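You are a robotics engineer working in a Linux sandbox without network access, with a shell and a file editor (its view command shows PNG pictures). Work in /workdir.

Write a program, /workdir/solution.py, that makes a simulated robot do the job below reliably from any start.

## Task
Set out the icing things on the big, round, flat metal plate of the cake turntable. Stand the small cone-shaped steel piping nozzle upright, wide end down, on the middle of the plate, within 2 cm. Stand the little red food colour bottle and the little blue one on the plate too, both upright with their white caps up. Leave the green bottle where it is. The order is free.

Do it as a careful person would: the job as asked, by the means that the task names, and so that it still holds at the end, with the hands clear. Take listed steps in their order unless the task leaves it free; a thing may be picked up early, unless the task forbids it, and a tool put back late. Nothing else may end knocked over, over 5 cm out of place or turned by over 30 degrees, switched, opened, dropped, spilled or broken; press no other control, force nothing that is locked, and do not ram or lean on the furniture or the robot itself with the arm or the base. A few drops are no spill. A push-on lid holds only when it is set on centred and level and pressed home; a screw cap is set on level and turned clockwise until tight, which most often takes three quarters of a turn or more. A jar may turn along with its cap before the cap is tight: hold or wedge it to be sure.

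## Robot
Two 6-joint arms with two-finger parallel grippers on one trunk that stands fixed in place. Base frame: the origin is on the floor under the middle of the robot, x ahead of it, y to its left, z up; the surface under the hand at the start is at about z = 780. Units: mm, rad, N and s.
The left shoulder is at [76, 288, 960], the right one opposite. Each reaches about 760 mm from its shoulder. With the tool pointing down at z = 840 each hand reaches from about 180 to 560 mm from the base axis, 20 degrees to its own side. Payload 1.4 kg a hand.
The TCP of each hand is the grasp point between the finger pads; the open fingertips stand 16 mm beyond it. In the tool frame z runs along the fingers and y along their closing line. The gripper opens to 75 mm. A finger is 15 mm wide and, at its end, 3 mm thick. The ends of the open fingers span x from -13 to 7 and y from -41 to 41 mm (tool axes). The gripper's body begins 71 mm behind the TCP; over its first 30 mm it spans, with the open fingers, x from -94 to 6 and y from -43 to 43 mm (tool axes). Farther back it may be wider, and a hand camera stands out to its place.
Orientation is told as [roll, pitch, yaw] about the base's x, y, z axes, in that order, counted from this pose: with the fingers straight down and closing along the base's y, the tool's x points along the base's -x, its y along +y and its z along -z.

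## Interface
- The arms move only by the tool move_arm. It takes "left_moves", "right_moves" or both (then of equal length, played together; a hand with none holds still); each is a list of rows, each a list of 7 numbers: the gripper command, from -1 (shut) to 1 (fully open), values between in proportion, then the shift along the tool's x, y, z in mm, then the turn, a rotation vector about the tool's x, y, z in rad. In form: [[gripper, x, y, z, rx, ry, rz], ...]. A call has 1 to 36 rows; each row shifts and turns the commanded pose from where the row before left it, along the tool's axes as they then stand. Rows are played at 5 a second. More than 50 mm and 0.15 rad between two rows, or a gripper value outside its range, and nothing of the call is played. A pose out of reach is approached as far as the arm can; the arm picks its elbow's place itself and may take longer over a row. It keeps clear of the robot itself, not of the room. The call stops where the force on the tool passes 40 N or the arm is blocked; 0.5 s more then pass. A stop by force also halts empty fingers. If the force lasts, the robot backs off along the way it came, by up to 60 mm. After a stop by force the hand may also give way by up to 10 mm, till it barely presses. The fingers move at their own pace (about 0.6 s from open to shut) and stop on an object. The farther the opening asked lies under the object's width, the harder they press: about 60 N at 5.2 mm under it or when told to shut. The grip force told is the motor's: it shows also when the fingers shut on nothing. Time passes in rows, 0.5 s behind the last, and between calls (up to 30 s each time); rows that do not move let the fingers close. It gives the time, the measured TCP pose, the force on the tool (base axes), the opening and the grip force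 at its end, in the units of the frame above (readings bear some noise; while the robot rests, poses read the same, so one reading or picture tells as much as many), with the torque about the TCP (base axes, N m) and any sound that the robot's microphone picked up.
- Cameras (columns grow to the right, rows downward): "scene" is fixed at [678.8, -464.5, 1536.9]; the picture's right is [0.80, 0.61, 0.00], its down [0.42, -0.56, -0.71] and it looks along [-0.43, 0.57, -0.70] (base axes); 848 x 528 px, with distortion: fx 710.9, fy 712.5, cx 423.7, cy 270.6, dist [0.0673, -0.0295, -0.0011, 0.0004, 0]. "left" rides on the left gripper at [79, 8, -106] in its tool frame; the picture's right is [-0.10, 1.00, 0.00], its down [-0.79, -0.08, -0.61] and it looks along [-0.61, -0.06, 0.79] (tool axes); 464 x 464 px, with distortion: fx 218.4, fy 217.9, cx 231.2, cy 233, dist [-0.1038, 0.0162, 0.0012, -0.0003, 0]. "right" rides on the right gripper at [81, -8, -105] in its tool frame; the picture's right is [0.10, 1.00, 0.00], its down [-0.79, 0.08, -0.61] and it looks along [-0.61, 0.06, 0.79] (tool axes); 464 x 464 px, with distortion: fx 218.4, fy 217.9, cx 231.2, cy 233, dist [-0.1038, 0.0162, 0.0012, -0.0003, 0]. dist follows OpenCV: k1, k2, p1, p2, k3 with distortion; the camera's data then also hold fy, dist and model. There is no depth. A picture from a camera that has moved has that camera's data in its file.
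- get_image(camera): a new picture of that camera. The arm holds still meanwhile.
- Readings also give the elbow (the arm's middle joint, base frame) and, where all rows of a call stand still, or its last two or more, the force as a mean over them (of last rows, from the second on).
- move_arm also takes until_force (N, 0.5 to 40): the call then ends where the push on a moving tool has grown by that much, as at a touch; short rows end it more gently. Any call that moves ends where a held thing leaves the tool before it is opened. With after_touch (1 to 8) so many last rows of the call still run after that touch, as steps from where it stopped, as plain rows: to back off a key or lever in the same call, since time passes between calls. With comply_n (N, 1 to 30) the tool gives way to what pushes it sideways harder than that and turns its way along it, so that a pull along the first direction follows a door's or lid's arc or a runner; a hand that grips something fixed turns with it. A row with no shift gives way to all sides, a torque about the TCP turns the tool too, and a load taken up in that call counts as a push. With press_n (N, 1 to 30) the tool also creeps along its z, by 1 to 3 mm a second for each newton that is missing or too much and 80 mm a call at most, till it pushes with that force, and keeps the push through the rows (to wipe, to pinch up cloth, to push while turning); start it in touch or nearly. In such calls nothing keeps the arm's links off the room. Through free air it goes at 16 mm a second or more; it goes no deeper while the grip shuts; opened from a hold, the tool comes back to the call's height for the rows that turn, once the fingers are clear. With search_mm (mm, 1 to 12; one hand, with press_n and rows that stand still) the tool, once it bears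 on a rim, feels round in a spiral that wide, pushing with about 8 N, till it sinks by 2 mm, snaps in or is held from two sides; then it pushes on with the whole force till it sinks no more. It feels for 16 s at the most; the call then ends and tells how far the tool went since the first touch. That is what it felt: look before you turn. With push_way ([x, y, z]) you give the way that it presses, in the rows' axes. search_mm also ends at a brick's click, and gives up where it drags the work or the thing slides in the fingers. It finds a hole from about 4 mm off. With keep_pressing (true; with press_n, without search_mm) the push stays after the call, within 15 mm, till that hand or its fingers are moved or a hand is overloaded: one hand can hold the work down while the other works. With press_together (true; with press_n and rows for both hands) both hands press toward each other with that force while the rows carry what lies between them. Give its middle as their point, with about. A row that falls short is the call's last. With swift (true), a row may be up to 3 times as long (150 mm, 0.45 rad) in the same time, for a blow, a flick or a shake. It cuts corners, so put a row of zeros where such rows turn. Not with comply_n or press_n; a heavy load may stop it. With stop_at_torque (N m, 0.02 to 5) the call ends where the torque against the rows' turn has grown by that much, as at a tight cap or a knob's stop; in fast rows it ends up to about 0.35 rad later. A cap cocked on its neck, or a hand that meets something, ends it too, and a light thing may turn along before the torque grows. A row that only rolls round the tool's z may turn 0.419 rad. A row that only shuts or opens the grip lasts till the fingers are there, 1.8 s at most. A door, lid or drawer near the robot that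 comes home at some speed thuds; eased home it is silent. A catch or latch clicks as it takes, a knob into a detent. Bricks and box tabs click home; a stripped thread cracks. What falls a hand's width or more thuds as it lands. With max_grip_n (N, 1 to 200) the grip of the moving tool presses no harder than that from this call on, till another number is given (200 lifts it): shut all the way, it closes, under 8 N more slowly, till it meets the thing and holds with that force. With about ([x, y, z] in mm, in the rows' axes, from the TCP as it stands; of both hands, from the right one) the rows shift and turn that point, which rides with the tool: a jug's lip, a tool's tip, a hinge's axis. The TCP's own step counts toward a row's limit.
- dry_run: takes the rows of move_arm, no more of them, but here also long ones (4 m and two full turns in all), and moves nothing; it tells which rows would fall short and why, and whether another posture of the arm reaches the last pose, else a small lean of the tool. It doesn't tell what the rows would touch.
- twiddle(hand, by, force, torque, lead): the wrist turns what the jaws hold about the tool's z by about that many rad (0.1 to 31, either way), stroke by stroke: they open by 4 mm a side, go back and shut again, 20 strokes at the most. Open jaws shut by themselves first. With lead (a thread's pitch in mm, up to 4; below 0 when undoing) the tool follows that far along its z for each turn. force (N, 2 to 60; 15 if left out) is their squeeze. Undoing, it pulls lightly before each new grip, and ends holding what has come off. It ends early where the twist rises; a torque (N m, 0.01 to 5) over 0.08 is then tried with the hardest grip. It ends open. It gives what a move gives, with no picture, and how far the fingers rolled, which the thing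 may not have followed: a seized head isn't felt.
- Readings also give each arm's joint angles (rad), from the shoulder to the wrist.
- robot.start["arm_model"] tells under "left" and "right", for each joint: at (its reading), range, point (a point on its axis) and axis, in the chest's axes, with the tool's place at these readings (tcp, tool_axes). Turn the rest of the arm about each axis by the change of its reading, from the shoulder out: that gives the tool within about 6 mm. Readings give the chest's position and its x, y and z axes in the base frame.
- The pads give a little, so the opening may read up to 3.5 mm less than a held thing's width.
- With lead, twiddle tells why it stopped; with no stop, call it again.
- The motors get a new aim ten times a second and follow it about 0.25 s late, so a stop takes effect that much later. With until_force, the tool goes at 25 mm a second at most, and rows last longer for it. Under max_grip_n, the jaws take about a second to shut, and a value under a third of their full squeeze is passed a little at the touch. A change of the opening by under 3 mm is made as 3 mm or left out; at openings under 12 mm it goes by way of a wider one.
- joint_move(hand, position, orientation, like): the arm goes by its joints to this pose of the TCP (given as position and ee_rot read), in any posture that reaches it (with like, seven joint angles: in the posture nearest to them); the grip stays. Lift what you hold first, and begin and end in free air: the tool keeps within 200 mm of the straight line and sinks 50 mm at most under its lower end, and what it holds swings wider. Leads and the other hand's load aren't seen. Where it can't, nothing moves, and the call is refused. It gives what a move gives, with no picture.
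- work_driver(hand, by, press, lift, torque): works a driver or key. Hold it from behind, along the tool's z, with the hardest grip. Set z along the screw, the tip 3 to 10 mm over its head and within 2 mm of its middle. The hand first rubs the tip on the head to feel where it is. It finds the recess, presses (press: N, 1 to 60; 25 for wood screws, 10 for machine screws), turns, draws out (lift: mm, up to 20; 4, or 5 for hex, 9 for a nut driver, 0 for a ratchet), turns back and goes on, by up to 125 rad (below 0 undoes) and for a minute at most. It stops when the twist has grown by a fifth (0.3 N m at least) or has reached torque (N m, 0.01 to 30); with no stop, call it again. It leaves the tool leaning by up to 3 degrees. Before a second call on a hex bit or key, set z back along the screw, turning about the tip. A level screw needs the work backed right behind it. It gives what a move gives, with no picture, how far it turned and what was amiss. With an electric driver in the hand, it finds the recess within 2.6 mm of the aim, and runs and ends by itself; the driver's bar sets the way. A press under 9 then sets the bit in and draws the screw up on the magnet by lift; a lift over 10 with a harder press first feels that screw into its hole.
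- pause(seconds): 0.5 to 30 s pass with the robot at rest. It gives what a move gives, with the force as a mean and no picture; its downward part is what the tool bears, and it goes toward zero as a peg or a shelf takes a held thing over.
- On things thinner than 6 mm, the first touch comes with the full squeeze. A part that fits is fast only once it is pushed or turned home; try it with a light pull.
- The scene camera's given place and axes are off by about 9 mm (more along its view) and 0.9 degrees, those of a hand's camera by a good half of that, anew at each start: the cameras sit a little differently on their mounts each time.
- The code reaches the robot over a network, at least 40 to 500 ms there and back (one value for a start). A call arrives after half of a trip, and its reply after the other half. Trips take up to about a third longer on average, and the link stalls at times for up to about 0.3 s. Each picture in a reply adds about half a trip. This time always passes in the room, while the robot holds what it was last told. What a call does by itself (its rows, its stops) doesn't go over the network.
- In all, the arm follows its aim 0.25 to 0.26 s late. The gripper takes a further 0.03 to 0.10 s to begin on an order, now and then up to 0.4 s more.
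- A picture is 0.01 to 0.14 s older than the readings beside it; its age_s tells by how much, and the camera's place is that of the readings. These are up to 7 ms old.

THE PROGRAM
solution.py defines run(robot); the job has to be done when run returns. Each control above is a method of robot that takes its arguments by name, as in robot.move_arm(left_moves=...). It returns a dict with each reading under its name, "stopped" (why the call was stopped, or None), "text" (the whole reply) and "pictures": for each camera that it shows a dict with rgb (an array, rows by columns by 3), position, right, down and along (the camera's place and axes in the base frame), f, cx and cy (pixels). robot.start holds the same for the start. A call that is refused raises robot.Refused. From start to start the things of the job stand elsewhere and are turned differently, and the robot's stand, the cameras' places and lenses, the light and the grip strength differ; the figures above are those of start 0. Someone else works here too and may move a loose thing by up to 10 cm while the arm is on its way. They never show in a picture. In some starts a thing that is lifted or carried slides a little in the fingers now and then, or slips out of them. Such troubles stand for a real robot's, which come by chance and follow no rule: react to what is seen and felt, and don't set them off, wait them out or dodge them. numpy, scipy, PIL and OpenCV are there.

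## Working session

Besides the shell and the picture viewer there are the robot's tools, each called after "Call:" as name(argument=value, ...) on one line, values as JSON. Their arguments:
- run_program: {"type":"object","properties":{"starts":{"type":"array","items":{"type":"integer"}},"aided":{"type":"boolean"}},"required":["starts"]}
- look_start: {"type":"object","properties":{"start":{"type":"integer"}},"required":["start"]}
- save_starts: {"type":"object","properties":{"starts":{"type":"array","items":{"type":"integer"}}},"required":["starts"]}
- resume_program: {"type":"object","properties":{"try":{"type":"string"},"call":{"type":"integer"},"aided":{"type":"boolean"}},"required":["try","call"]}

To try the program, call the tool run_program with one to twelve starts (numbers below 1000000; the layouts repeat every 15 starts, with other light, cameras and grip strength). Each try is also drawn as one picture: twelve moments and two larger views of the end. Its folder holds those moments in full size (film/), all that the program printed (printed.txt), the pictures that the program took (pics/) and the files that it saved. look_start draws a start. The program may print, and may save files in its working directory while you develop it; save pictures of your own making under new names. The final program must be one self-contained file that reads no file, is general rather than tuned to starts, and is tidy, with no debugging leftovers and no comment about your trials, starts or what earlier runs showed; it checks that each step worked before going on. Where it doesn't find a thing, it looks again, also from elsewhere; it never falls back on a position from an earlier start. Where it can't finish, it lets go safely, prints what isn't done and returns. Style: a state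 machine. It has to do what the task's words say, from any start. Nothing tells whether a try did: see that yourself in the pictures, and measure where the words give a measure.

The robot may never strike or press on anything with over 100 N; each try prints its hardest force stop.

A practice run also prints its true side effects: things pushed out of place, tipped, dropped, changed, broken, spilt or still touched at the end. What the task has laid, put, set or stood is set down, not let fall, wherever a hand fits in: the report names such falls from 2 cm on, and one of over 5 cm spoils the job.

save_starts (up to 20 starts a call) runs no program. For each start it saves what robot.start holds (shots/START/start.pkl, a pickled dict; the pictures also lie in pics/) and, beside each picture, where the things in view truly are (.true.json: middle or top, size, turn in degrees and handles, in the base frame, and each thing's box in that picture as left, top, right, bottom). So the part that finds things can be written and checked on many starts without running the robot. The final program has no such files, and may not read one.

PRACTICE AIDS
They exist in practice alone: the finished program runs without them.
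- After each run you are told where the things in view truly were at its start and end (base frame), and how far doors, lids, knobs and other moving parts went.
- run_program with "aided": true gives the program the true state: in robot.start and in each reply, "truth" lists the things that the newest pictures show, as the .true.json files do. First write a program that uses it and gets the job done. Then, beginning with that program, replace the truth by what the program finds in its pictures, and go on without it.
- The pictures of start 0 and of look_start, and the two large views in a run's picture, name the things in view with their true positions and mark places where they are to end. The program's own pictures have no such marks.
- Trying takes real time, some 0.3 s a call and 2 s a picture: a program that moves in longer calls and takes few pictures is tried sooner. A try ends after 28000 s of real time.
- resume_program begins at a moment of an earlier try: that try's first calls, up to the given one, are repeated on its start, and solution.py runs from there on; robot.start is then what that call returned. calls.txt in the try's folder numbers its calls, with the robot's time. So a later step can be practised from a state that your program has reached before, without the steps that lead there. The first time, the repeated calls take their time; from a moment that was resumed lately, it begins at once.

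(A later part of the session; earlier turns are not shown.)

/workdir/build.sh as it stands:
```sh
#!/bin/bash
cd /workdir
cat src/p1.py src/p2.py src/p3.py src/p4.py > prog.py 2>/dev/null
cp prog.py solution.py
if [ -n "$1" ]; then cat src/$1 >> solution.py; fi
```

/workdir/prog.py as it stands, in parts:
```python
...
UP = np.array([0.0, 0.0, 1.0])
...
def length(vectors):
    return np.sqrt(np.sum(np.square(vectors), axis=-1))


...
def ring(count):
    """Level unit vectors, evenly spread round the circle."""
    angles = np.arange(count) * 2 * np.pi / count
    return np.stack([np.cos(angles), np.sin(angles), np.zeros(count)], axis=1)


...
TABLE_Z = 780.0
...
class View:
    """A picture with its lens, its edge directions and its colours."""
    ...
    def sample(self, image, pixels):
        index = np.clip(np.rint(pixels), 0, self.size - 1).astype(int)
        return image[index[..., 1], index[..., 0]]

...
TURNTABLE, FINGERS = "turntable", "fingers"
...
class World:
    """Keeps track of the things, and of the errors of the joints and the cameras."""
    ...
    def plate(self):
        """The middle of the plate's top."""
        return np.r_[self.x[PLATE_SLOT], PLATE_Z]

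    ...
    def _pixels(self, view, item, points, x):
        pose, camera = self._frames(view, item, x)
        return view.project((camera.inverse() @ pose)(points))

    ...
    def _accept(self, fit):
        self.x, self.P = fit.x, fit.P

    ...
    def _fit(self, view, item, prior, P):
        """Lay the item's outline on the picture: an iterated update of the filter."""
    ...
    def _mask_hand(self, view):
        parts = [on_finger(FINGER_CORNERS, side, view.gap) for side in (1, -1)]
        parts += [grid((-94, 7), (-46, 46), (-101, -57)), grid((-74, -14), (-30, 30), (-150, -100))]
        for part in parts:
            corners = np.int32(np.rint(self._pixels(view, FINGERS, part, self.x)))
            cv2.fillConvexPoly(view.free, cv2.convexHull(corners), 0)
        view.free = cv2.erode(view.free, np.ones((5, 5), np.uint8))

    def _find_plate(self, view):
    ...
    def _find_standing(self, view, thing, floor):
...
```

```bash
cd /workdir; ./build.sh; cat > t_vis0.py <<'E'
import sys,pickle,glob,time,json
from prog import *
np.set_printoptions(suppress=True,linewidth=170,precision=2)
LAY={}
for s in range(15):
    T=json.load(open(f'shots/{s}/pics/000_scene.true.json'))['things']
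    pl=[t['centre'] for t in T if t['name']=='cake turntable plate']; pl=pl[0] if pl else [623,100,868]
    b=[t['centre'] for t in T if t['name']=='food colour bottle']
    LAY[s]=dict(plate=np.array(pl[:2]),nozzle=np.array([t['centre'] for t in T if t['name']=='piping nozzle'][0][:2]),red=np.array(b[0][:2]),blue=np.array(b[1][:2]),green=np.array(pl[:2])+[180,-240])
def hole(w,view,x):
    th=w.nozzle
    px=w._pixels(view,th,np.r_[[[0,0,42.5]],ring(8)*.9+42.5*UP,np.array([24,28,32])[:,None]*UP],x)
    L=view.sample(view.light,px); return np.median(L[9:])-L[:9].min()
if __name__=='__main__':
  for f in sorted(glob.glob('runs/004_*/log.pkl')):
    s=int(f.split('start')[1].split('/')[0]); L=pickle.load(open(f,'rb')); st=L[0][2]; w=World(st); tr=LAY[s%15]
    t0=time.time()
    for name,pic,r in [('scene',st['pictures']['scene'],st)]+L[1:]:
        v=View(name,pic,r); o=f'{s} {name:5}'
        if v.hand:
            ft=w._fit(v,FINGERS,w.x,w.P); w._accept(ft); o+=f' fing {ft.score:.2f}'; w._mask_hand(v)
        ft=w._fit(v,TURNTABLE,w.x,w.P) if w.plate_known else w._find_plate(v)
        w._accept(ft); w.plate_known=True; o+=f' plate {ft.score:.2f} {(w.plate[:2]-tr["plate"]).round()}'
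        for th,key in zip(w.things,('red','blue','green','nozzle')):
            old=th.posture,w.x[th.slot].copy()
            fits=w._find_standing(v,th,TABLE_Z)
            good=[f for f in fits if length(f.x[th.slot][:2]-tr[key])<35]; bad=[f for f in fits if f not in good] if False else [f for f in fits if length(f.x[th.slot][:2]-tr[key])>=35]
            g=max(good,key=lambda f:f.score,default=None); b=max(bad,key=lambda f:f.score,default=None)
            o+=f' | {key[0]} '+(f'{g.score:.2f}' if g else '----')+(f'/{b.score:.2f}' if b else '')
            if key=='nozzle': o+=f' hole {hole(w,v,g.x) if g else 0:.2f}/{hole(w,v,b.x) if b else 0:.2f} n={len(fits)}'
            if g and g.score>.4:
                if old[0]: g=w._fit(v,th,w.x,w.P); o+=f' t{g.score:.2f}'
                w._accept(g)
            else: th.posture=old[0]
        print(o)
    print('   err',(w.plate[:2]-tr['plate']).round(1),*[(w.x[th.slot][:2]-tr[k]).round(1) for th,k in zip(w.things,('red','blue','green','nozzle'))],round(time.time()-t0,1),'s')
E
python3 t_vis0.py
```

```text
15 scene plate 0.90 [-6. 12.] | r 0.67 | b 0.82 | g ---- | n 0.00/0.66 hole 1.33/0.01 n=25
15 left  fing 0.94 plate 0.81 [1. 2.] | r 0.74/0.00 t0.74 | b ---- | g 0.74 | n 0.55/0.49 hole 0.82/0.01 n=25
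15 right fing 0.91 plate 0.86 [-3. -1.] | r 0.76 t0.76 | b 0.83 t0.83 | g ---- | n 0.76/0.25 hole 0.35/0.41 n=25 t0.73
15 scene plate 0.93 [-1. -0.] | r 0.68 t0.68 | b 0.82 t0.82 | g ---- | n 0.00/0.34 hole 1.36/0.51 n=25
   err [-1.  -0.3] [-1.  -1.6] [ 0.1 -0.2] [ 3.6 -4.5] [-1.6  0.8] 2.2 s
16 scene plate 0.86 [-3. -7.] | r 0.67 | b 0.29 | g 0.66 | n 0.59/0.67 hole 0.46/0.05 n=25
16 left  fing 0.85 plate 0.81 [ 2. -6.] | r 0.68 t0.67 | b ---- | g 0.42 t0.20 | n 0.51/0.29 hole 0.79/0.31 n=25 t0.53
16 right fing 0.92 plate 0.83 [ 4. -4.] | r 0.62 t0.62 | b 0.72 | g ---- | n ----/0.35 hole 0.00/-0.03 n=25
16 scene plate 0.87 [ 2. -4.] | r 0.00 | b 0.00 | g 0.67 t0.67 | n 0.62/0.65 hole 0.63/-0.00 n=25 t0.58
   err [ 2.4 -3.8] [ 0.1 -3.6] [ 2.3 -6.6] [ 2.  -6.4] [ 2.  -1.1] 2.2 s
19 scene plate 0.88 [-21.  15.] | r 0.70 | b 0.72/0.00 | g 0.73/0.08 | n 0.78/0.58 hole 0.77/0.00 n=25
19 left  fing 0.94 plate 0.82 [-14.   6.] | r 0.61 t0.63 | b ---- | g 0.78/0.00 t0.74 | n 0.90/0.39 hole 0.18/0.12 n=25 t0.90
19 right fing 0.83 plate 0.74 [-15.   7.] | r 0.74 t0.74 | b 0.73 t0.75 | g 0.00/-0.04 | n 0.18/0.38 hole 0.29/-0.00 n=25
19 scene plate 0.64 [-14.   7.] | r ---- | b 0.73/0.00 t0.73 | g 0.73/0.29 t0.73 | n ----/0.56 hole 0.00/0.02 n=25
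   err [-14.    6.6] [-14.2   6.2] [-11.9   6.3] [-11.3   6.6] [-13.8   5.5] 2.3 s
21 scene plate 0.90 [-2. -4.] | r 0.35 | b 0.66 | g 0.69/0.00 | n ----/0.57 hole 0.00/0.09 n=25
21 left  fing 0.95 plate 0.78 [-9. -7.] | r 0.72 | b ---- | g 0.69/0.00 t0.71 | n 0.64/0.53 hole 0.79/0.05 n=25
21 right fing 0.87 plate 0.87 [-4.  1.] | r 0.68 t0.68 | b 0.76 t0.74 | g ---- | n 0.85/0.64 hole 0.62/0.03 n=25 t0.78
21 scene plate 0.52 [-2.  2.] | r 0.28 | b 0.70 t0.70 | g 0.68/0.00 t0.69 | n ----/0.56 hole 0.00/0.55 n=25
   err [-2.2  2.4] [-0.  -0.3] [3.7 7.5] [2.9 3. ] [-3.9  1.1] 2.1 s
22 scene plate 0.85 [-13.  10.] | r 0.67 | b 0.71 | g ---- | n 0.76/0.48 hole 0.86/0.79 n=25
22 left  fing 0.90 plate 0.78 [-5.  4.] | r ---- | b ---- | g 0.61 | n 0.87/0.42 hole 1.24/0.02 n=25 t0.83
22 right fing 0.91 plate 0.83 [-5.  3.] | r 0.57 t0.59 | b 0.85 t0.83 | g ---- | n 0.86/0.24 hole 0.83/0.04 n=25 t0.87
22 scene plate 0.89 [-5.  4.] | r 0.68 t0.69 | b 0.71 t0.70 | g ---- | n 0.77/0.39 hole 0.88/0.29 n=25 t0.79
   err [-4.8  4.1] [-7.8  4.5] [-8.9  3.5] [-4.9 -1.1] [-5.4  6.8] 2.2 s
24 scene plate 0.98 [ 1. -8.] | r 0.63 | b 0.52 | g 0.67 | n ----/0.49 hole 0.00/0.25 n=25
24 left  fing 0.91 plate 0.80 [ 3. -4.] | r 0.74/0.00 t0.75 | b ---- | g 0.66/-0.00 t0.68 | n 0.72/0.59 hole 0.89/0.03 n=25
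24 right fing 0.90 plate 0.87 [ 4. -3.] | r 0.66 t0.65 | b 0.80 t0.75 | g ---- | n ----/0.29 hole 0.00/0.29 n=25
24 scene plate 0.98 [ 3. -2.] | r 0.62 t0.62 | b 0.53 t0.54 | g 0.65 t0.65 | n ----/0.31 hole 0.00/-0.10 n=25
   err [ 2.8 -2.5] [ 1.4 -2.7] [ 1.4 -4.7] [ 3.6 -4.4] [ 2.6 -0.4] 2.3 s
26 scene plate 0.83 [1. 5.] | r 0.63 | b 0.72 | g 0.71 | n 0.64/0.72 hole 0.50/0.22 n=25
26 left  fing 0.94 plate 0.82 [-1.  5.] | r 0.67 t0.65 | b 0.56 t0.70 | g 0.56 t0.61 | n 0.89/0.55 hole 0.89/0.11 n=25 t0.92
26 right fing 0.80 plate 0.90 [-4.  3.] | r 0.71 t0.70 | b 0.77 t0.77 | g ---- | n 0.76/0.34 hole 1.23/0.31 n=25 t0.81
26 scene plate 0.92 [-3.  4.] | r 0.00 | b 0.73 t0.73 | g 0.70 t0.71 | n ----/0.42 hole 0.00/0.46 n=25
   err [-2.7  3.7] [-0.8  0.8] [1.2 5.7] [1.4 5.1] [-2.2  0.8] 2.4 s
29 scene plate 0.89 [  2. -11.] | r 0.59 | b 0.60/-0.05 | g 0.63/0.00 | n 0.73/0.36 hole 0.58/0.01 n=25
29 left  fing 0.92 plate 0.79 [ -1. -11.] | r 0.79 t0.78 | b ---- | g 0.73/-0.00 t0.67 | n 0.74/0.64 hole 0.85/-0.27 n=25 t0.68
29 right fing 0.87 plate 0.88 [ 1. -7.] | r 0.68 t0.72 | b 0.84 t0.85 | g ----/0.03 | n 0.14/0.26 hole 0.46/0.01 n=25
29 scene plate 0.59 [-0. -7.] | r ---- | b 0.71/0.05 t0.71 | g 0.65/0.00 t0.65 | n 0.00/0.35 hole 1.22/-0.33 n=25
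   err [-0.1 -6.7] [-1.  -6.1] [ 0.4 -7.5] [ 0.3 -8.8] [-1.1 -6.1] 2.3 s
```

```bash
cd /workdir && ls -la . src runs | head -100 && cat build.sh && cat src/p1.py
```

```text
.:
total 488
drwxr-xr-x  8 agent agent   4096 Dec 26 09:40 .
drwxr-xr-x 22 root  root    4096 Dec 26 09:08 ..
-rw-r--r--  1 agent agent   1918 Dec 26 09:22 base.py
-rwxr-xr-x  1 agent agent    164 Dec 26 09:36 build.sh
-rw-r--r--  1 agent agent 352549 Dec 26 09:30 calib.pkl
-rw-r--r--  1 agent agent   1055 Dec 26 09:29 calib0.py
-rw-r--r--  1 agent agent   1453 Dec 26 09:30 calib1.py
-rw-r--r--  1 agent agent   1034 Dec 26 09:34 col0.py
-rw-r--r--  1 agent agent    839 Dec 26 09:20 dev.py
-rw-r--r--  1 agent agent   2891 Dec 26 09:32 fing0.py
drwxr-xr-x  2 agent agent   4096 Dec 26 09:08 pics
-rw-r--r--  1 agent agent  29031 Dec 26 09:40 prog.py
drwxr-xr-x 14 agent agent   4096 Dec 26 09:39 runs
-rw-r--r--  1 agent agent    590 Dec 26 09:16 sheet.py
drwxr-xr-x 22 agent agent   4096 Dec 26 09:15 shots
-rw-r--r--  1 agent agent  29031 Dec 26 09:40 solution.py
drwxr-xr-x  2 agent agent   4096 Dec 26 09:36 src
drwxr-xr-x  3 agent agent   4096 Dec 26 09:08 start0
-rw-r--r--  1 agent agent   2454 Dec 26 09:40 t_vis0.py
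drwxr-xr-x  2 agent agent   4096 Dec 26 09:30 v
-rw-r--r--  1 agent agent   5950 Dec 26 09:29 vis0.py

runs:
total 56
drwxr-xr-x 14 agent agent 4096 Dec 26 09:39 .
drwxr-xr-x  8 agent agent 4096 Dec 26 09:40 ..
drwxr-xr-x  4 agent agent 4096 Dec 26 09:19 002_start1
drwxr-xr-x  4 agent agent 4096 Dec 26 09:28 003_start13
drwxr-xr-x  4 agent agent 4096 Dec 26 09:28 003_start2
drwxr-xr-x  4 agent agent 4096 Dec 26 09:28 003_start3
drwxr-xr-x  4 agent agent 4096 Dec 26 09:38 004_start15
drwxr-xr-x  4 agent agent 4096 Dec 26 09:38 004_start16
drwxr-xr-x  4 agent agent 4096 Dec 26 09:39 004_start19
drwxr-xr-x  4 agent agent 4096 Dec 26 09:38 004_start21
drwxr-xr-x  4 agent agent 4096 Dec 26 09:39 004_start22
drwxr-xr-x  4 agent agent 4096 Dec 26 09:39 004_start24
drwxr-xr-x  4 agent agent 4096 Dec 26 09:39 004_start26
drwxr-xr-x  4 agent agent 4096 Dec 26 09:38 004_start29

src:
total 44
drwxr-xr-x 2 agent agent  4096 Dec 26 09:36 .
drwxr-xr-x 8 agent agent  4096 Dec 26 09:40 ..
-rw-r--r-- 1 agent agent  1098 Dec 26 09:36 collect.py
-rw-r--r-- 1 agent agent  8052 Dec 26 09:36 p1.py
-rw-r--r-- 1 agent agent 20979 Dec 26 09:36 p2.py
-rw-r--r-- 1 agent agent     0 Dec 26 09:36 p3.py
-rw-r--r-- 1 agent agent     0 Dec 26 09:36 p4.py
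#!/bin/bash
cd /workdir
cat src/p1.py src/p2.py src/p3.py src/p4.py > prog.py 2>/dev/null
cp prog.py solution.py
if [ -n "$1" ]; then cat src/$1 >> solution.py; fi
"""Stand the piping nozzle and the red and blue bottles on the cake turntable.

The program is a state machine (class Task) on top of four helpers:
  World    fits the known shapes to the pictures. One Kalman filter holds where the
           things are, and how far the joints and cameras are off their readings.
  Room     tells how close a hand would come to anything.
  Planner  picks hand, grip and route, so that one grip serves to take and to set down.
  Arms     turns poses into rows of move_arm.
Units are mm and rad, in the base frame unless said otherwise.
"""
import itertools
import math
from dataclasses import dataclass

import cv2
import numpy as np
from scipy.spatial.transform import Rotation

# ---------------------------------------------------------------- geometry

UP = np.array([0.0, 0.0, 1.0])


def rot_x(angle):
    c, s = math.cos(angle), math.sin(angle)
    return np.array([[1, 0, 0], [0, c, -s], [0, s, c]])


def rot_y(angle):
    c, s = math.cos(angle), math.sin(angle)
    return np.array([[c, 0, s], [0, 1, 0], [-s, 0, c]])


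def rot_z(angle):
    c, s = math.cos(angle), math.sin(angle)
    return np.array([[c, -s, 0], [s, c, 0], [0, 0, 1]])


def heading(angle):
    """The level unit vector at this angle from the base's x."""
    return np.array([math.cos(angle), math.sin(angle), 0.0])


def azimuth(vector):
    return math.atan2(vector[1], vector[0])


def length(vectors):
    return np.sqrt(np.sum(np.square(vectors), axis=-1))


def dot(a, b):
    return np.sum(a * b, axis=-1)


def ring(count):
    """Level unit vectors, evenly spread round the circle."""
    angles = np.arange(count) * 2 * np.pi / count
    return np.stack([np.cos(angles), np.sin(angles), np.zeros(count)], axis=1)


def grid(*axes):
    return np.stack(np.meshgrid(*axes, indexing="ij"), axis=-1).reshape(-1, len(axes))


class Pose:
    """A place p and a turn R."""

    def __init__(self, p, R=np.eye(3)):
        self.p, self.R = np.asarray(p, float), R

    def __call__(self, points):
        return np.asarray(points) @ self.R.T + self.p

    def __matmul__(self, other):
        return Pose(self(other.p), self.R @ other.R)

    def inverse(self):
        return Pose(-self.p @ self.R, self.R.T)

    def shifted(self, shift):
        return Pose(self.p + shift, self.R)

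    def backed_off(self, distance):
        """Drawn back along its own z."""
        return self.shifted(-distance * self.R[:, 2])

    def turn_to(self, other):
        return Rotation.from_matrix(self.R.T @ other.R).as_rotvec()

    def steps_to(self, other, shift, turn):
        """Poses on the straight way to the other, at most this far apart."""
        way, axis = other.p - self.p, self.turn_to(other)
        count = max(1, math.ceil(length(way) / shift), math.ceil(length(axis) / turn))
        return [Pose(self.p + t * way, self.R @ Rotation.from_rotvec(t * axis).as_matrix())
                for t in np.arange(1, count + 1) / count]


# ---------------------------------------------------------------- the robot's build

SIDES = {"left": 1, "right": -1}
FINGERS_DOWN = np.diag([-1.0, 1.0, -1.0])
UPPER_ARM = 264.0
FOREARM = np.array([-60.0, 0.0, 245.0])
WRIST_LINK = 74.0
WRIST_TO_TCP = np.array([44.2, 0.0, 166.3])
LONGEST_REACH = 513.0
JOINT_LOW = np.array([-2.583, -1.536, 0.035, -1.536, 0.035, -2.059])
JOINT_HIGH = np.array([3.019, 2.059, 3.054, 1.536, 3.107, 2.059])
FULL_GAP = 75.0

# Points of a finger: tool x, distance outward from its pad, tool z.
FINGER_CORNERS = np.array([
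    (6, 0, 16), (-8, 0, 16), (6, 3, 16), (-8, 3, 16), (-13, 0, 10), (6, 21, -47), (6, 0, -66),
    (6, 25, -66), (-92, 4, -55), (-92, 25, -55), (-92, 4, -66), (-92, 25, -66)], float)
FINGER_OUTLINE = np.array([
    (5.4, 21.2, -47), (5.4, 10.5, -22), (3.7, 6.7, -7.1), (4.7, 2.2, 14.9), (4.6, 0, 16.1),
    (-6.3, 0, 16.3), (-13.3, 0, 10.2), (-28.4, 0, -9.9), (-43.6, 0, -32.3)])


def arm_base(hand):
    return np.array([60.0, 300.0 * SIDES[hand], 960.0])


def tool_axes(yaw, pitch):
    """Fingers leaning by pitch from straight down towards yaw, closing on a level line."""
    return rot_z(yaw) @ rot_y(-pitch) @ FINGERS_DOWN


def on_finger(points, side, gap):
    """Points of a finger, in tool axes."""
    return (points + (0, gap / 2, 0)) * (1, side, 1)


def arm_links(hand, q):
    """The elbow, the forearm's end, the wrist and the tool at these joint angles."""
    side = SIDES[hand]
    R = rot_z(-side * q[0])
    shoulder = arm_base(hand) + 20 * R[:, 0]
    R = R @ rot_y(q[1])
    elbow = shoulder + UPPER_ARM * R[:, 2]
    R = R @ rot_y(q[2])
    forearm_end = elbow + R @ FOREARM
    R = R @ rot_y(q[3])
    wrist = Pose(forearm_end + WRIST_LINK * R[:, 2], R)
    R = R @ rot_x(side * (math.pi / 2 - q[4])) @ rot_z(-side * q[5])
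    return elbow, forearm_end, wrist, Pose(wrist.p + R @ WRIST_TO_TCP, R)


def tool_pose(hand, q):
    return arm_links(hand, q)[3]


def joint_angles(hand, pose):
    """The joint angles that give this tool pose, or None where it lies too far off."""
    side = SIDES[hand]
    wrist = pose.p - pose.R @ WRIST_TO_TCP - arm_base(hand)
    swing = azimuth(wrist)
    M = rot_z(-swing) @ pose.R
    lean = math.atan2(M[0, 2], M[2, 2]) % (2 * math.pi)
    out = math.hypot(wrist[0], wrist[1]) - 20 - WRIST_LINK * math.sin(lean)
    up = wrist[2] - WRIST_LINK * math.cos(lean)
    reach, forearm = math.hypot(out, up), math.hypot(*FOREARM)
    if not 100 < reach < LONGEST_REACH:
        return None
    bend = math.acos((reach ** 2 - UPPER_ARM ** 2 - forearm ** 2) / (2 * UPPER_ARM * forearm))
    shoulder = math.atan2(out, up) - math.atan2(forearm * math.sin(bend),
                                                UPPER_ARM + forearm * math.cos(bend))
    elbow = bend + math.atan2(-FOREARM[0], FOREARM[2])
    return np.array([-side * swing, shoulder, elbow, lean - shoulder - elbow,
                     math.pi / 2 + side * math.asin(np.clip(M[1, 2], -1, 1)),
                     -side * math.atan2(M[1, 0], M[1, 1])])


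def read_pose(reading, hand):
    turn = Rotation.from_euler("xyz", reading[hand + "_ee_rot"]).as_matrix()
    return Pose(reading[hand + "_position"], turn @ FINGERS_DOWN)


def read_joints(reading, hand):
    """The six joints that move; the third of the seven readings is a dummy."""
    return np.delete(np.array(reading[hand + "_joint angles"], float), 2)


# ---------------------------------------------------------------- the things' shapes

TABLE_Z = 780.0
PLATE_UNDERSIDE_Z = 862.0
PLATE_Z = 874.0
PLATE_RADIUS = 130.0
FOOT_RADIUS = 85.0


@dataclass(frozen=True)
class Shape:
    """A round thing. Profiles and balls are (radius, height over its base)."""
    profiles: tuple     # of its convex parts, from the base up
    balls: tuple        # that fill it, for clearance and for what it hides
    radius: float
    height: float
    droop: float        # slope of its axis when it lies on its side
    grips: tuple        # (height of the grip, width there, openings to come in with)


BOTTLE = Shape(
    profiles=(((12, 0), (12.5, 2), (12.5, 42), (7, 50)), ((7, 50), (6.4, 60), (3, 74))),
    balls=((13, 12), (13, 22), (13, 31), (13, 39), (8, 53), (7, 62), (5, 70)),
    radius=12.5, height=74.0, droop=0.0,
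    grips=((28, 25, (56, 40)), (38, 25, (56, 40)), (61, 14, (44, 30))))
NOZZLE = Shape(
    profiles=(((11, 0), (11, 4), (3.6, 42.5)),),
    balls=((11, 9), (9, 19), (7, 29), (5, 38)),
    radius=11.0, height=43.0, droop=0.19,
    grips=((21, 19, (50, 36)), (28, 16, (46, 34))))


class Thing:
    """One of the small things. Its three numbers in the filter mean, by its posture:
    standing: x and y of its base;  lying: those and the azimuth of its axis;
    held: tool x and z of its base and its turn about the tool's y."""

    def __init__(self, name, shape, colour, slot):
        self.name, self.shape, self.colour, self.slot = name, shape, colour, slot
        self.posture = None     # None while it isn't known where it is
        self.floor = TABLE_Z    # height of what it rests on
        self.hand = None        # that holds it
```

```bash
cd /workdir && cat src/p2.py
```

```text
# ---------------------------------------------------------------- pictures

def camera_pose(picture):
    axes = np.stack([picture["right"], picture["down"], picture["along"]], axis=1)
    return Pose(picture["position"], Rotation.from_matrix(axes).as_matrix())


class View:
    """A picture with its lens, its edge directions and its colours."""

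    def __init__(self, name, picture, reading):
        self.name, self.read_camera = name, camera_pose(picture)
        self.hand = name if name in SIDES else None
        if self.hand:
            self.q, self.gap = read_joints(reading, name), reading[name + "_finger_gap"]
            self.from_read_tool = tool_pose(name, self.q).inverse() @ self.read_camera
        self.focal = np.array([picture["f"], picture.get("fy", picture["f"])])
        self.centre = np.array([picture["cx"], picture["cy"]])
        self.dist = np.array(picture.get("dist", np.zeros(5)), float)

        self.rgb = cv2.GaussianBlur(np.asarray(picture["rgb"], np.float32), (0, 0), 0.7)
        self.size = np.array(self.rgb.shape[1::-1])
        self.free = np.ones(self.rgb.shape[:2], np.uint8)   # 0 where the hand hides the view
        self.light = np.log(self.rgb.mean(axis=2) + 10)

        log = np.log(self.rgb + 20)
        du, dv = cv2.Sobel(log, cv2.CV_32F, 1, 0) / 8, cv2.Sobel(log, cv2.CV_32F, 0, 1) / 8
        uu, vv, uv = (cv2.GaussianBlur(dot(a, b), (0, 0), 0.7)
                      for a, b in ((du, du), (dv, dv), (du, dv)))
        energy = uu + vv + 0.025 ** 2
        self.edge_cos, self.edge_sin = (uu - vv) / energy, 2 * uv / energy

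        red, green, blue = np.moveaxis(np.log(self.rgb + 8), 2, 0)
        warm, cool = red - green, blue - green
        self.colours = {"red": (warm > 0.75) & (red > 3.9),
                        "blue": (warm < 0) & (cool > -0.25) & (cool - warm > 0.1),
                        "green": (warm < 0) & (cool < -0.4)}

    def project(self, points):
        """Pixels of points that are given in the camera's axes."""
        flat = np.clip(points[..., :2] / np.maximum(points[..., 2:], 1e-3), -2, 2)
        x, y = flat[..., 0], flat[..., 1]
        k1, k2, p1, p2, k3 = self.dist
        r2 = x * x + y * y
        scale = 1 + r2 * (k1 + r2 * (k2 + r2 * k3))
        bent = np.stack([x * scale + 2 * p1 * x * y + p2 * (r2 + 2 * x * x),
                         y * scale + 2 * p2 * x * y + p1 * (r2 + 2 * y * y)], axis=-1)
        return bent * self.focal + self.centre

    def rays(self, pixels):
        """Directions of pixels in the camera's axes."""
        flat = ((np.asarray(pixels, float) - self.centre) / self.focal).reshape(-1, 1, 2)
        flat = cv2.undistortPoints(flat, np.eye(3), self.dist).reshape(-1, 2)
        return np.c_[flat, np.ones(len(flat))]

    def sample(self, image, pixels):
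        index = np.clip(np.rint(pixels), 0, self.size - 1).astype(int)
        return image[index[..., 1], index[..., 0]]

    def shows(self, pixels):
        inside = np.all((pixels > 2) & (pixels < self.size - 3), axis=-1)
        return inside & (self.sample(self.free, pixels) > 0)

    def agreement(self, pixels, normals):
        """From 1 where the picture has an edge with this normal to -1 where one crosses it."""
        nu, nv = normals[..., 0], normals[..., 1]
        return (self.sample(self.edge_cos, pixels) * (nu * nu - nv * nv)
                + self.sample(self.edge_sin, pixels) * 2 * nu * nv)

    def nearest_edges(self, pixels, normals, reach):
        """The best edge along each normal, and how far to trust it."""
        steps = np.arange(-reach - 1, reach + 1.1, 0.5)
        line = (pixels[:, None] + steps[:, None] * normals[:, None]).astype(np.float32)
        shades = cv2.remap(self.rgb, line[..., 0], line[..., 1], cv2.INTER_LINEAR,
                           borderMode=cv2.BORDER_REPLICATE)
        slope = length(shades[:, 2:] - shades[:, :-2])
        before, at, after, steps = slope[:, :-2], slope[:, 1:-1], slope[:, 2:], steps[2:-2]
        merit = (((at >= before) & (at >= after)) * np.sqrt(np.minimum(at, 30))
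                 * np.exp(-0.5 * (steps / reach) ** 2))
        best = merit.argmax(axis=1)
        before, at, after, merit = (a[np.arange(len(best)), best]
                                    for a in (before, at, after, merit))
        offset = steps[best] + 0.25 * np.clip(
            (before - after) / (before - 2 * at + after - 1e-6), -1, 1)
        return pixels + offset[:, None] * normals, np.minimum(at / 8, 1) * (merit > 0)


def silhouette(profile, eye, count):
    """Points and tangents round a convex round part, as seen from the eye, in its own axes."""
    points = np.concatenate([radius * ring(48) + height * UP for radius, height in profile])
    along = points.mean(axis=0) - eye
    across = np.linalg.svd(along[None])[2][1:]
    flat = (points - eye) @ across.T / np.maximum((points - eye) @ along / length(along), 1)[:, None]
    hull = cv2.convexHull(np.float32(1000 * flat), returnPoints=False)[:, 0]
    hull = np.append(hull, hull[0])
    way = np.r_[0, np.cumsum(length(np.diff(flat[hull], axis=0)))]

    def at(shares):
        return np.stack([np.interp(shares % 1 * way[-1], way, axis) for axis in points[hull].T], 1)

    shares = np.arange(count) / count
    return at(shares), at(shares + 0.005) - at(shares - 0.005)


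def thing_outline(shape, eye):
    if len(shape.profiles) == 1:
        return silhouette(shape.profiles[0], eye, 36)
    body, cap = shape.profiles
    (low, low_way), (high, high_way) = silhouette(body, eye, 34), silhouette(cap, eye, 16)
    neck = cap[0][1]
    keep = np.r_[low[:, 2] < neck - 2, high[:, 2] > neck + 2]
    return np.r_[low, high][keep], np.r_[low_way, high_way][keep]


def turntable_outline(eye):
    """The plate's two rims and the near side of the foot, from the axis at z = 0."""
    out = ring(72)
    tangents = np.cross(UP, out)
    near = out @ eye > PLATE_RADIUS + 20
    circles = [(PLATE_RADIUS, PLATE_Z, near | (eye[2] > PLATE_Z + 15)),
               (PLATE_RADIUS, PLATE_UNDERSIDE_Z, near & (np.arange(72) % 2 == 0)),
               (FOOT_RADIUS, TABLE_Z, near & (np.arange(72) % 2 == 0))]
    return (np.concatenate([radius * out[keep] + z * UP for radius, z, keep in circles]),
            np.concatenate([tangents[keep] for _, _, keep in circles]))


def fingers_outline(gap):
    points, tangents = [], []
    for side in (1, -1):
        corners = on_finger(FINGER_OUTLINE, side, gap)
        for start, end in zip(corners, corners[1:]):
            count = math.ceil(length(end - start) / 6)
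            points += [start + (k + 0.5) / count * (end - start) for k in range(count)]
            tangents += [end - start] * count
    return np.array(points), np.array(tangents)


# ---------------------------------------------------------------- what is where

TURNTABLE, FINGERS = "turntable", "fingers"
JOINT_SLOTS = {"left": slice(0, 6), "right": slice(6, 12)}
CAMERA_SLOTS = {"left": slice(12, 18), "right": slice(18, 24), "scene": slice(24, 30)}
PLATE_SLOT = slice(30, 32)
JOINT_ERRORS = (0.012, 0.012, 0.012, 0.03, 0.03, 0.05)
HAND_CAMERA_ERRORS = (3.2, 3.2, 6, 0.007, 0.007, 0.007)
SCENE_CAMERA_ERRORS = (6, 6, 11, 0.011, 0.011, 0.011)
WORK_AREA = (np.array([200.0, -520.0]), np.array([900.0, 520.0]))


@dataclass
class Fit:
    """An outline laid on a picture, and the filter's state if it is accepted."""
    score: float
    x: np.ndarray
    P: np.ndarray


@dataclass
class Outline:
    """The points of an item's outline that a view shows, in the item's own axes."""
    points: np.ndarray
    pixels: np.ndarray
    normals: np.ndarray
    share: float        # of the whole outline


class World:
    """Keeps track of the things, and of the errors of the joints and the cameras."""

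    def __init__(self, start):
        self.nozzle = Thing("piping nozzle", NOZZLE, None, slice(32, 35))
        self.red = Thing("red bottle", BOTTLE, "red", slice(35, 38))
        self.blue = Thing("blue bottle", BOTTLE, "blue", slice(38, 41))
        self.green = Thing("green bottle", BOTTLE, "green", slice(41, 44))
        self.things = [self.red, self.blue, self.green, self.nozzle]
        self.plate_known = False
        self.x = np.zeros(44)
        self.P = np.diag(np.square(np.r_[JOINT_ERRORS * 2, HAND_CAMERA_ERRORS * 2,
                                         SCENE_CAMERA_ERRORS, np.ones(14)]))
        self.mounts = {hand: read_pose(start, hand).inverse() @ camera_pose(start["pictures"][hand])
                       for hand in SIDES}
        self.last_q = {hand: read_joints(start, hand) for hand in SIDES}
        self.finger_fits = dict.fromkeys(SIDES, 0)

    # ---- poses

    @property
    def plate(self):
        """The middle of the plate's top."""
        return np.r_[self.x[PLATE_SLOT], PLATE_Z]

    def joint_errors(self, hand):
        return self.x[JOINT_SLOTS[hand]]

    def pose_of(self, thing, x=None):
        """The pose of a thing's base; in tool axes while it is held."""
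        a, b, angle = (self.x if x is None else x)[thing.slot]
        if thing.posture == "held":
            return Pose((a, 0, b), rot_y(angle))
        if thing.posture == "lying":
            return Pose((a, b, thing.floor + thing.shape.radius),
                        rot_z(angle) @ rot_y(math.pi / 2 + thing.shape.droop))
        return Pose((a, b, thing.floor))

    def balls_of(self, thing):
        radii, heights = np.array(thing.shape.balls, float).T
        return self.pose_of(thing)(heights[:, None] * UP), radii

    def resting(self):
        return [thing for thing in self.things if thing.posture in ("standing", "lying")]

    def camera(self, view, x):
        """Where the camera of a view truly was, and its tool, if it rides on one."""
        error = x[CAMERA_SLOTS[view.name]]
        error = Pose(error[:3], rot_x(error[3]) @ rot_y(error[4]) @ rot_z(error[5]))
        if not view.hand:
            return view.read_camera @ error, None
        seat = tool_pose(view.hand, view.q + x[JOINT_SLOTS[view.hand]]) @ view.from_read_tool
        return seat @ error, seat @ self.mounts[view.hand].inverse()

    def _frames(self, view, item, x):
        """The poses of an item and of the camera that sees it."""
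        camera, tool = self.camera(view, x)
        if item is FINGERS:
            return tool, camera
        if item is TURNTABLE:
            return Pose(np.r_[x[PLATE_SLOT], 0]), camera
        pose = self.pose_of(item, x)
        return (tool @ pose if item.posture == "held" else pose), camera

    def _pixels(self, view, item, points, x):
        pose, camera = self._frames(view, item, x)
        return view.project((camera.inverse() @ pose)(points))

    # ---- the filter

    def _with(self, slot, values, spread):
        """The filter's state with the numbers of one slot set afresh."""
        x, P = self.x.copy(), self.P.copy()
        x[slot], P[slot, :], P[:, slot] = values, 0, 0
        P[slot, slot] = np.diag(np.square(spread))
        return x, P

    def put(self, thing, pose, floor):
        """Note that a thing was stood down at this pose."""
        thing.posture, thing.floor, thing.hand = "standing", floor, None
        self.x, self.P = self._with(thing.slot, (pose.p[0], pose.p[1], 0), (4, 4, 1))

    def hold(self, thing, hand, tool):
        """Note that the hand has shut on a thing, with its tool at this pose."""
        held = tool.inverse() @ self.pose_of(thing)
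        thing.posture, thing.hand = "held", hand
        angle = math.atan2(held.R[0, 2], held.R[2, 2])
        self.x, self.P = self._with(thing.slot, (held.p[0], held.p[2], angle), (2, 2, 0.04))

    def _accept(self, fit):
        self.x, self.P = fit.x, fit.P

    def _hidden(self, item, points, eye):
        """Which points the plate or another thing hides from the eye."""
        sight = eye - points
        hidden = np.zeros(len(points), bool)
        if self.plate_known or item is TURNTABLE:
            for z in (PLATE_UNDERSIDE_Z, PLATE_Z):
                share = (z - points[:, 2]) / (sight[:, 2] + 1e-9)
                over = length((points + share[:, None] * sight)[:, :2] - self.x[PLATE_SLOT])
                hidden |= (share > 0.02) & (share < 1) & (over < PLATE_RADIUS + 2)
        for other in self.resting():
            if other is not item:
                centres, radii = self.balls_of(other)
                offsets = centres[:, None] - points
                share = dot(offsets, sight) / dot(sight, sight)
                missed = length(offsets - share[..., None] * sight)
                hidden |= np.any((share > 0) & (share < 1) & (missed < radii[:, None]), axis=0)
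        return hidden

    def _outline(self, view, item, x):
        pose, camera = self._frames(view, item, x)
        eye = pose.inverse()(camera.p)
        if item is FINGERS:
            points, tangents = fingers_outline(view.gap)
        elif item is TURNTABLE:
            points, tangents = turntable_outline(eye)
        else:
            points, tangents = thing_outline(item.shape, eye)
        into_camera = camera.inverse() @ pose
        pixels = view.project(into_camera(points))
        way = view.project(into_camera(points + 0.01 * tangents)) - pixels
        normals = way[:, ::-1] * (1, -1) / (length(way)[:, None] + 1e-12)
        keep = np.ones(len(points), bool)
        if item is not FINGERS:
            keep = view.shows(pixels) & (into_camera(points)[:, 2] > 40)
            if item is TURNTABLE or item.posture != "held":
                keep &= ~self._hidden(item, pose(points), camera.p)
        return Outline(points[keep], pixels[keep], normals[keep], keep.mean() if len(keep) else 0)

    def _slopes(self, view, item, points, x):
        """How the pixels of the points move with each number of the filter."""
        slots = [CAMERA_SLOTS[view.name]] + ([JOINT_SLOTS[view.hand]] if view.hand else [])
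        if item is not FINGERS:
            slots.append(PLATE_SLOT if item is TURNTABLE else item.slot)
        pixels = self._pixels(view, item, points, x)
        slopes = np.zeros((len(points), 2, len(x)))
        for index in np.r_[tuple(slots)]:
            nudged = x.copy()
            nudged[index] += 1e-4
            slopes[..., index] = (self._pixels(view, item, points, nudged) - pixels) / 1e-4
        return slopes

    def _search(self, view, item, x, P):
        """The state, among the likely ones, that lays the item's outline best on edges."""
        outline = self._outline(view, item, x)
        if len(outline.points) < 8:
            return x
        slopes = self._slopes(view, item, outline.points, x)
        root = np.linalg.cholesky(P + 1e-12 * np.eye(len(x)))
        across = np.einsum("nc,nci->ni", outline.normals, slopes) @ root
        _, sizes, modes = np.linalg.svd(across, full_matrices=False)
        sizes = sizes[:4] / math.sqrt(len(across))
        counts = np.minimum(np.round(3 * sizes / 0.9), (16, 16, 5, 2)).astype(int)
        sigmas = grid(*(np.linspace(-3, 3, 2 * n + 1) * (n > 0) for n in counts))
        sigmas = sigmas[length(sigmas) < 3.6]
        changes = sigmas @ (root @ modes[:4].T).T
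        pixels = outline.pixels + (changes @ slopes.reshape(-1, len(x)).T).reshape(len(changes), -1, 2)
        scores = (view.agreement(pixels, outline.normals)
                  * (item is FINGERS or view.shows(pixels))).mean(axis=1)
        return x + changes[np.argmax(scores - 0.005 * dot(sigmas, sigmas))]

    def _fit(self, view, item, prior, P):
        """Lay the item's outline on the picture: an iterated update of the filter."""
        x = self._search(view, item, prior, P)
        for reach in (4, 3, 2, 2):
            outline = self._outline(view, item, x)
            if len(outline.points) < 10:
                return Fit(0, prior, P)
            edges, trust = view.nearest_edges(outline.pixels, outline.normals, reach)
            misses = dot(edges - outline.pixels, outline.normals)
            H = np.einsum("nc,nci->ni", outline.normals, self._slopes(view, item, outline.points, x))
            weights = trust / (1 + (2.5 * misses / reach) ** 2) / (0.5 ** 2 * max(1, len(H) / 20))
            gain = P @ H.T @ np.linalg.inv(H @ P @ H.T + np.diag(1 / (weights + 1e-6)))
            x = prior + gain @ (misses + H @ (x - prior))
        after = P - gain @ H @ P
        return Fit(self._score(view, item, x), x, (after + after.T) / 2)

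    def _score(self, view, item, x):
        """How well the picture bears out that the item is where the state has it, up to 1."""
        outline = self._outline(view, item, x)
        if len(outline.points) < 10:
            return 0
        score = view.agreement(outline.pixels, outline.normals).mean()
        if item is FINGERS or item is TURNTABLE:
            return score
        return score * self._likeness(view, item, x)

    def _likeness(self, view, thing, x):
        """Whether a bottle's body has its colour, or the nozzle has no bottle's colour."""
        pose, camera = self._frames(view, thing, x)
        heights = (4, 8, 33, 36, 39, 42) if thing.colour else (6, 12, 18, 24)
        eye = pose.inverse()(camera.p)
        skin = 0.8 * thing.shape.radius * heading(azimuth(eye)) if thing.colour else 0
        points = np.array(heights)[:, None] * UP + skin
        pixels = self._pixels(view, thing, points, x)
        pixels = pixels[view.shows(pixels) & ~self._hidden(thing, pose(points), camera.p)]
        if not len(pixels):
            return 0
        if thing.colour:
            return min(1, 1.6 * view.sample(view.colours[thing.colour], pixels).mean())
        return 1 - max(view.sample(mask, pixels).mean() for mask in view.colours.values())

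    # ---- finding

    def _mask_hand(self, view):
        parts = [on_finger(FINGER_CORNERS, side, view.gap) for side in (1, -1)]
        parts += [grid((-94, 7), (-46, 46), (-101, -57)), grid((-74, -14), (-30, 30), (-150, -100))]
        for part in parts:
            corners = np.int32(np.rint(self._pixels(view, FINGERS, part, self.x)))
            cv2.fillConvexPoly(view.free, cv2.convexHull(corners), 0)
        view.free = cv2.erode(view.free, np.ones((5, 5), np.uint8))

    def _find_plate(self, view):
        camera, _ = self.camera(view, self.x)
        spots = grid(*(np.arange(low + 100, high - 100, 4) for low, high in zip(*WORK_AREA)), (PLATE_Z,))
        rim = spots[:, None] + PLATE_RADIUS * ring(40)
        pixels = view.project(camera.inverse()(rim))
        way = np.roll(pixels, 1, axis=1) - np.roll(pixels, -1, axis=1)
        normals = way[..., ::-1] * (1, -1) / (length(way)[..., None] + 1e-9)
        scores = (view.agreement(pixels, normals) * view.shows(pixels)).mean(axis=1)
        fits = []
        for _ in range(3):
            spot = spots[scores.argmax()]
            scores[length(spots - spot) < 40] = -1
            fit = self._fit(view, TURNTABLE, *self._with(PLATE_SLOT, spot[:2], (20, 20)))
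            if self._outline(view, TURNTABLE, fit.x).share > 0.4:
                fits.append(fit)
        return max(fits, key=lambda fit: fit.score, default=Fit(0, self.x, self.P))

    def _blobs(self, view, thing):
        """Pixels that may show a bottle's body or the nozzle's hole, the likeliest first."""
        if thing.colour:
            mask = cv2.morphologyEx(np.uint8(view.colours[thing.colour]) * view.free,
                                    cv2.MORPH_CLOSE, np.ones((3, 3), np.uint8))
            _, _, stats, middles = cv2.connectedComponentsWithStats(mask)
            areas = stats[1:, cv2.CC_STAT_AREA]
            return middles[1:][np.argsort(-areas)][:np.sum(areas > 15)]
        dark = cv2.morphologyEx(view.light, cv2.MORPH_BLACKHAT,
                                cv2.getStructuringElement(cv2.MORPH_ELLIPSE, (11, 11)))
        dark = cv2.GaussianBlur(dark, (0, 0), 1) * view.free
        rows, columns = np.nonzero((dark == cv2.dilate(dark, np.ones((7, 7)))) & (dark > 0.15))
        return np.c_[columns, rows][np.argsort(-dark[rows, columns])]

    def _may_rest_at(self, spot, floor):
        radius = length(spot[:2] - self.x[PLATE_SLOT])
        if floor == PLATE_Z:
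            return radius < PLATE_RADIUS
        return (FOOT_RADIUS < radius < 480 and np.all(spot[:2] > WORK_AREA[0])
                and np.all(spot[:2] < WORK_AREA[1]))

    def _find_standing(self, view, thing, floor):
        thing.posture, thing.floor = "standing", floor
        camera, _ = self.camera(view, self.x)
        blobs = self._blobs(view, thing)
        rays = view.rays(blobs) @ camera.R.T if len(blobs) else np.empty((0, 3))
        rays = rays[rays[:, 2] < -0.05]
        z = floor + (28 if thing.colour else thing.shape.height)
        spots = camera.p + rays * (z - camera.p[2]) / rays[:, 2:]
        spots = [spot for spot in spots if z < camera.p[2] and self._may_rest_at(spot, floor)]
        spread = (10, 10, 1) if thing.colour else (3, 3, 1)
        return [self._fit(view, thing, *self._with(thing.slot, (*spot[:2], 0), spread))
                for spot in spots[:25]]
```

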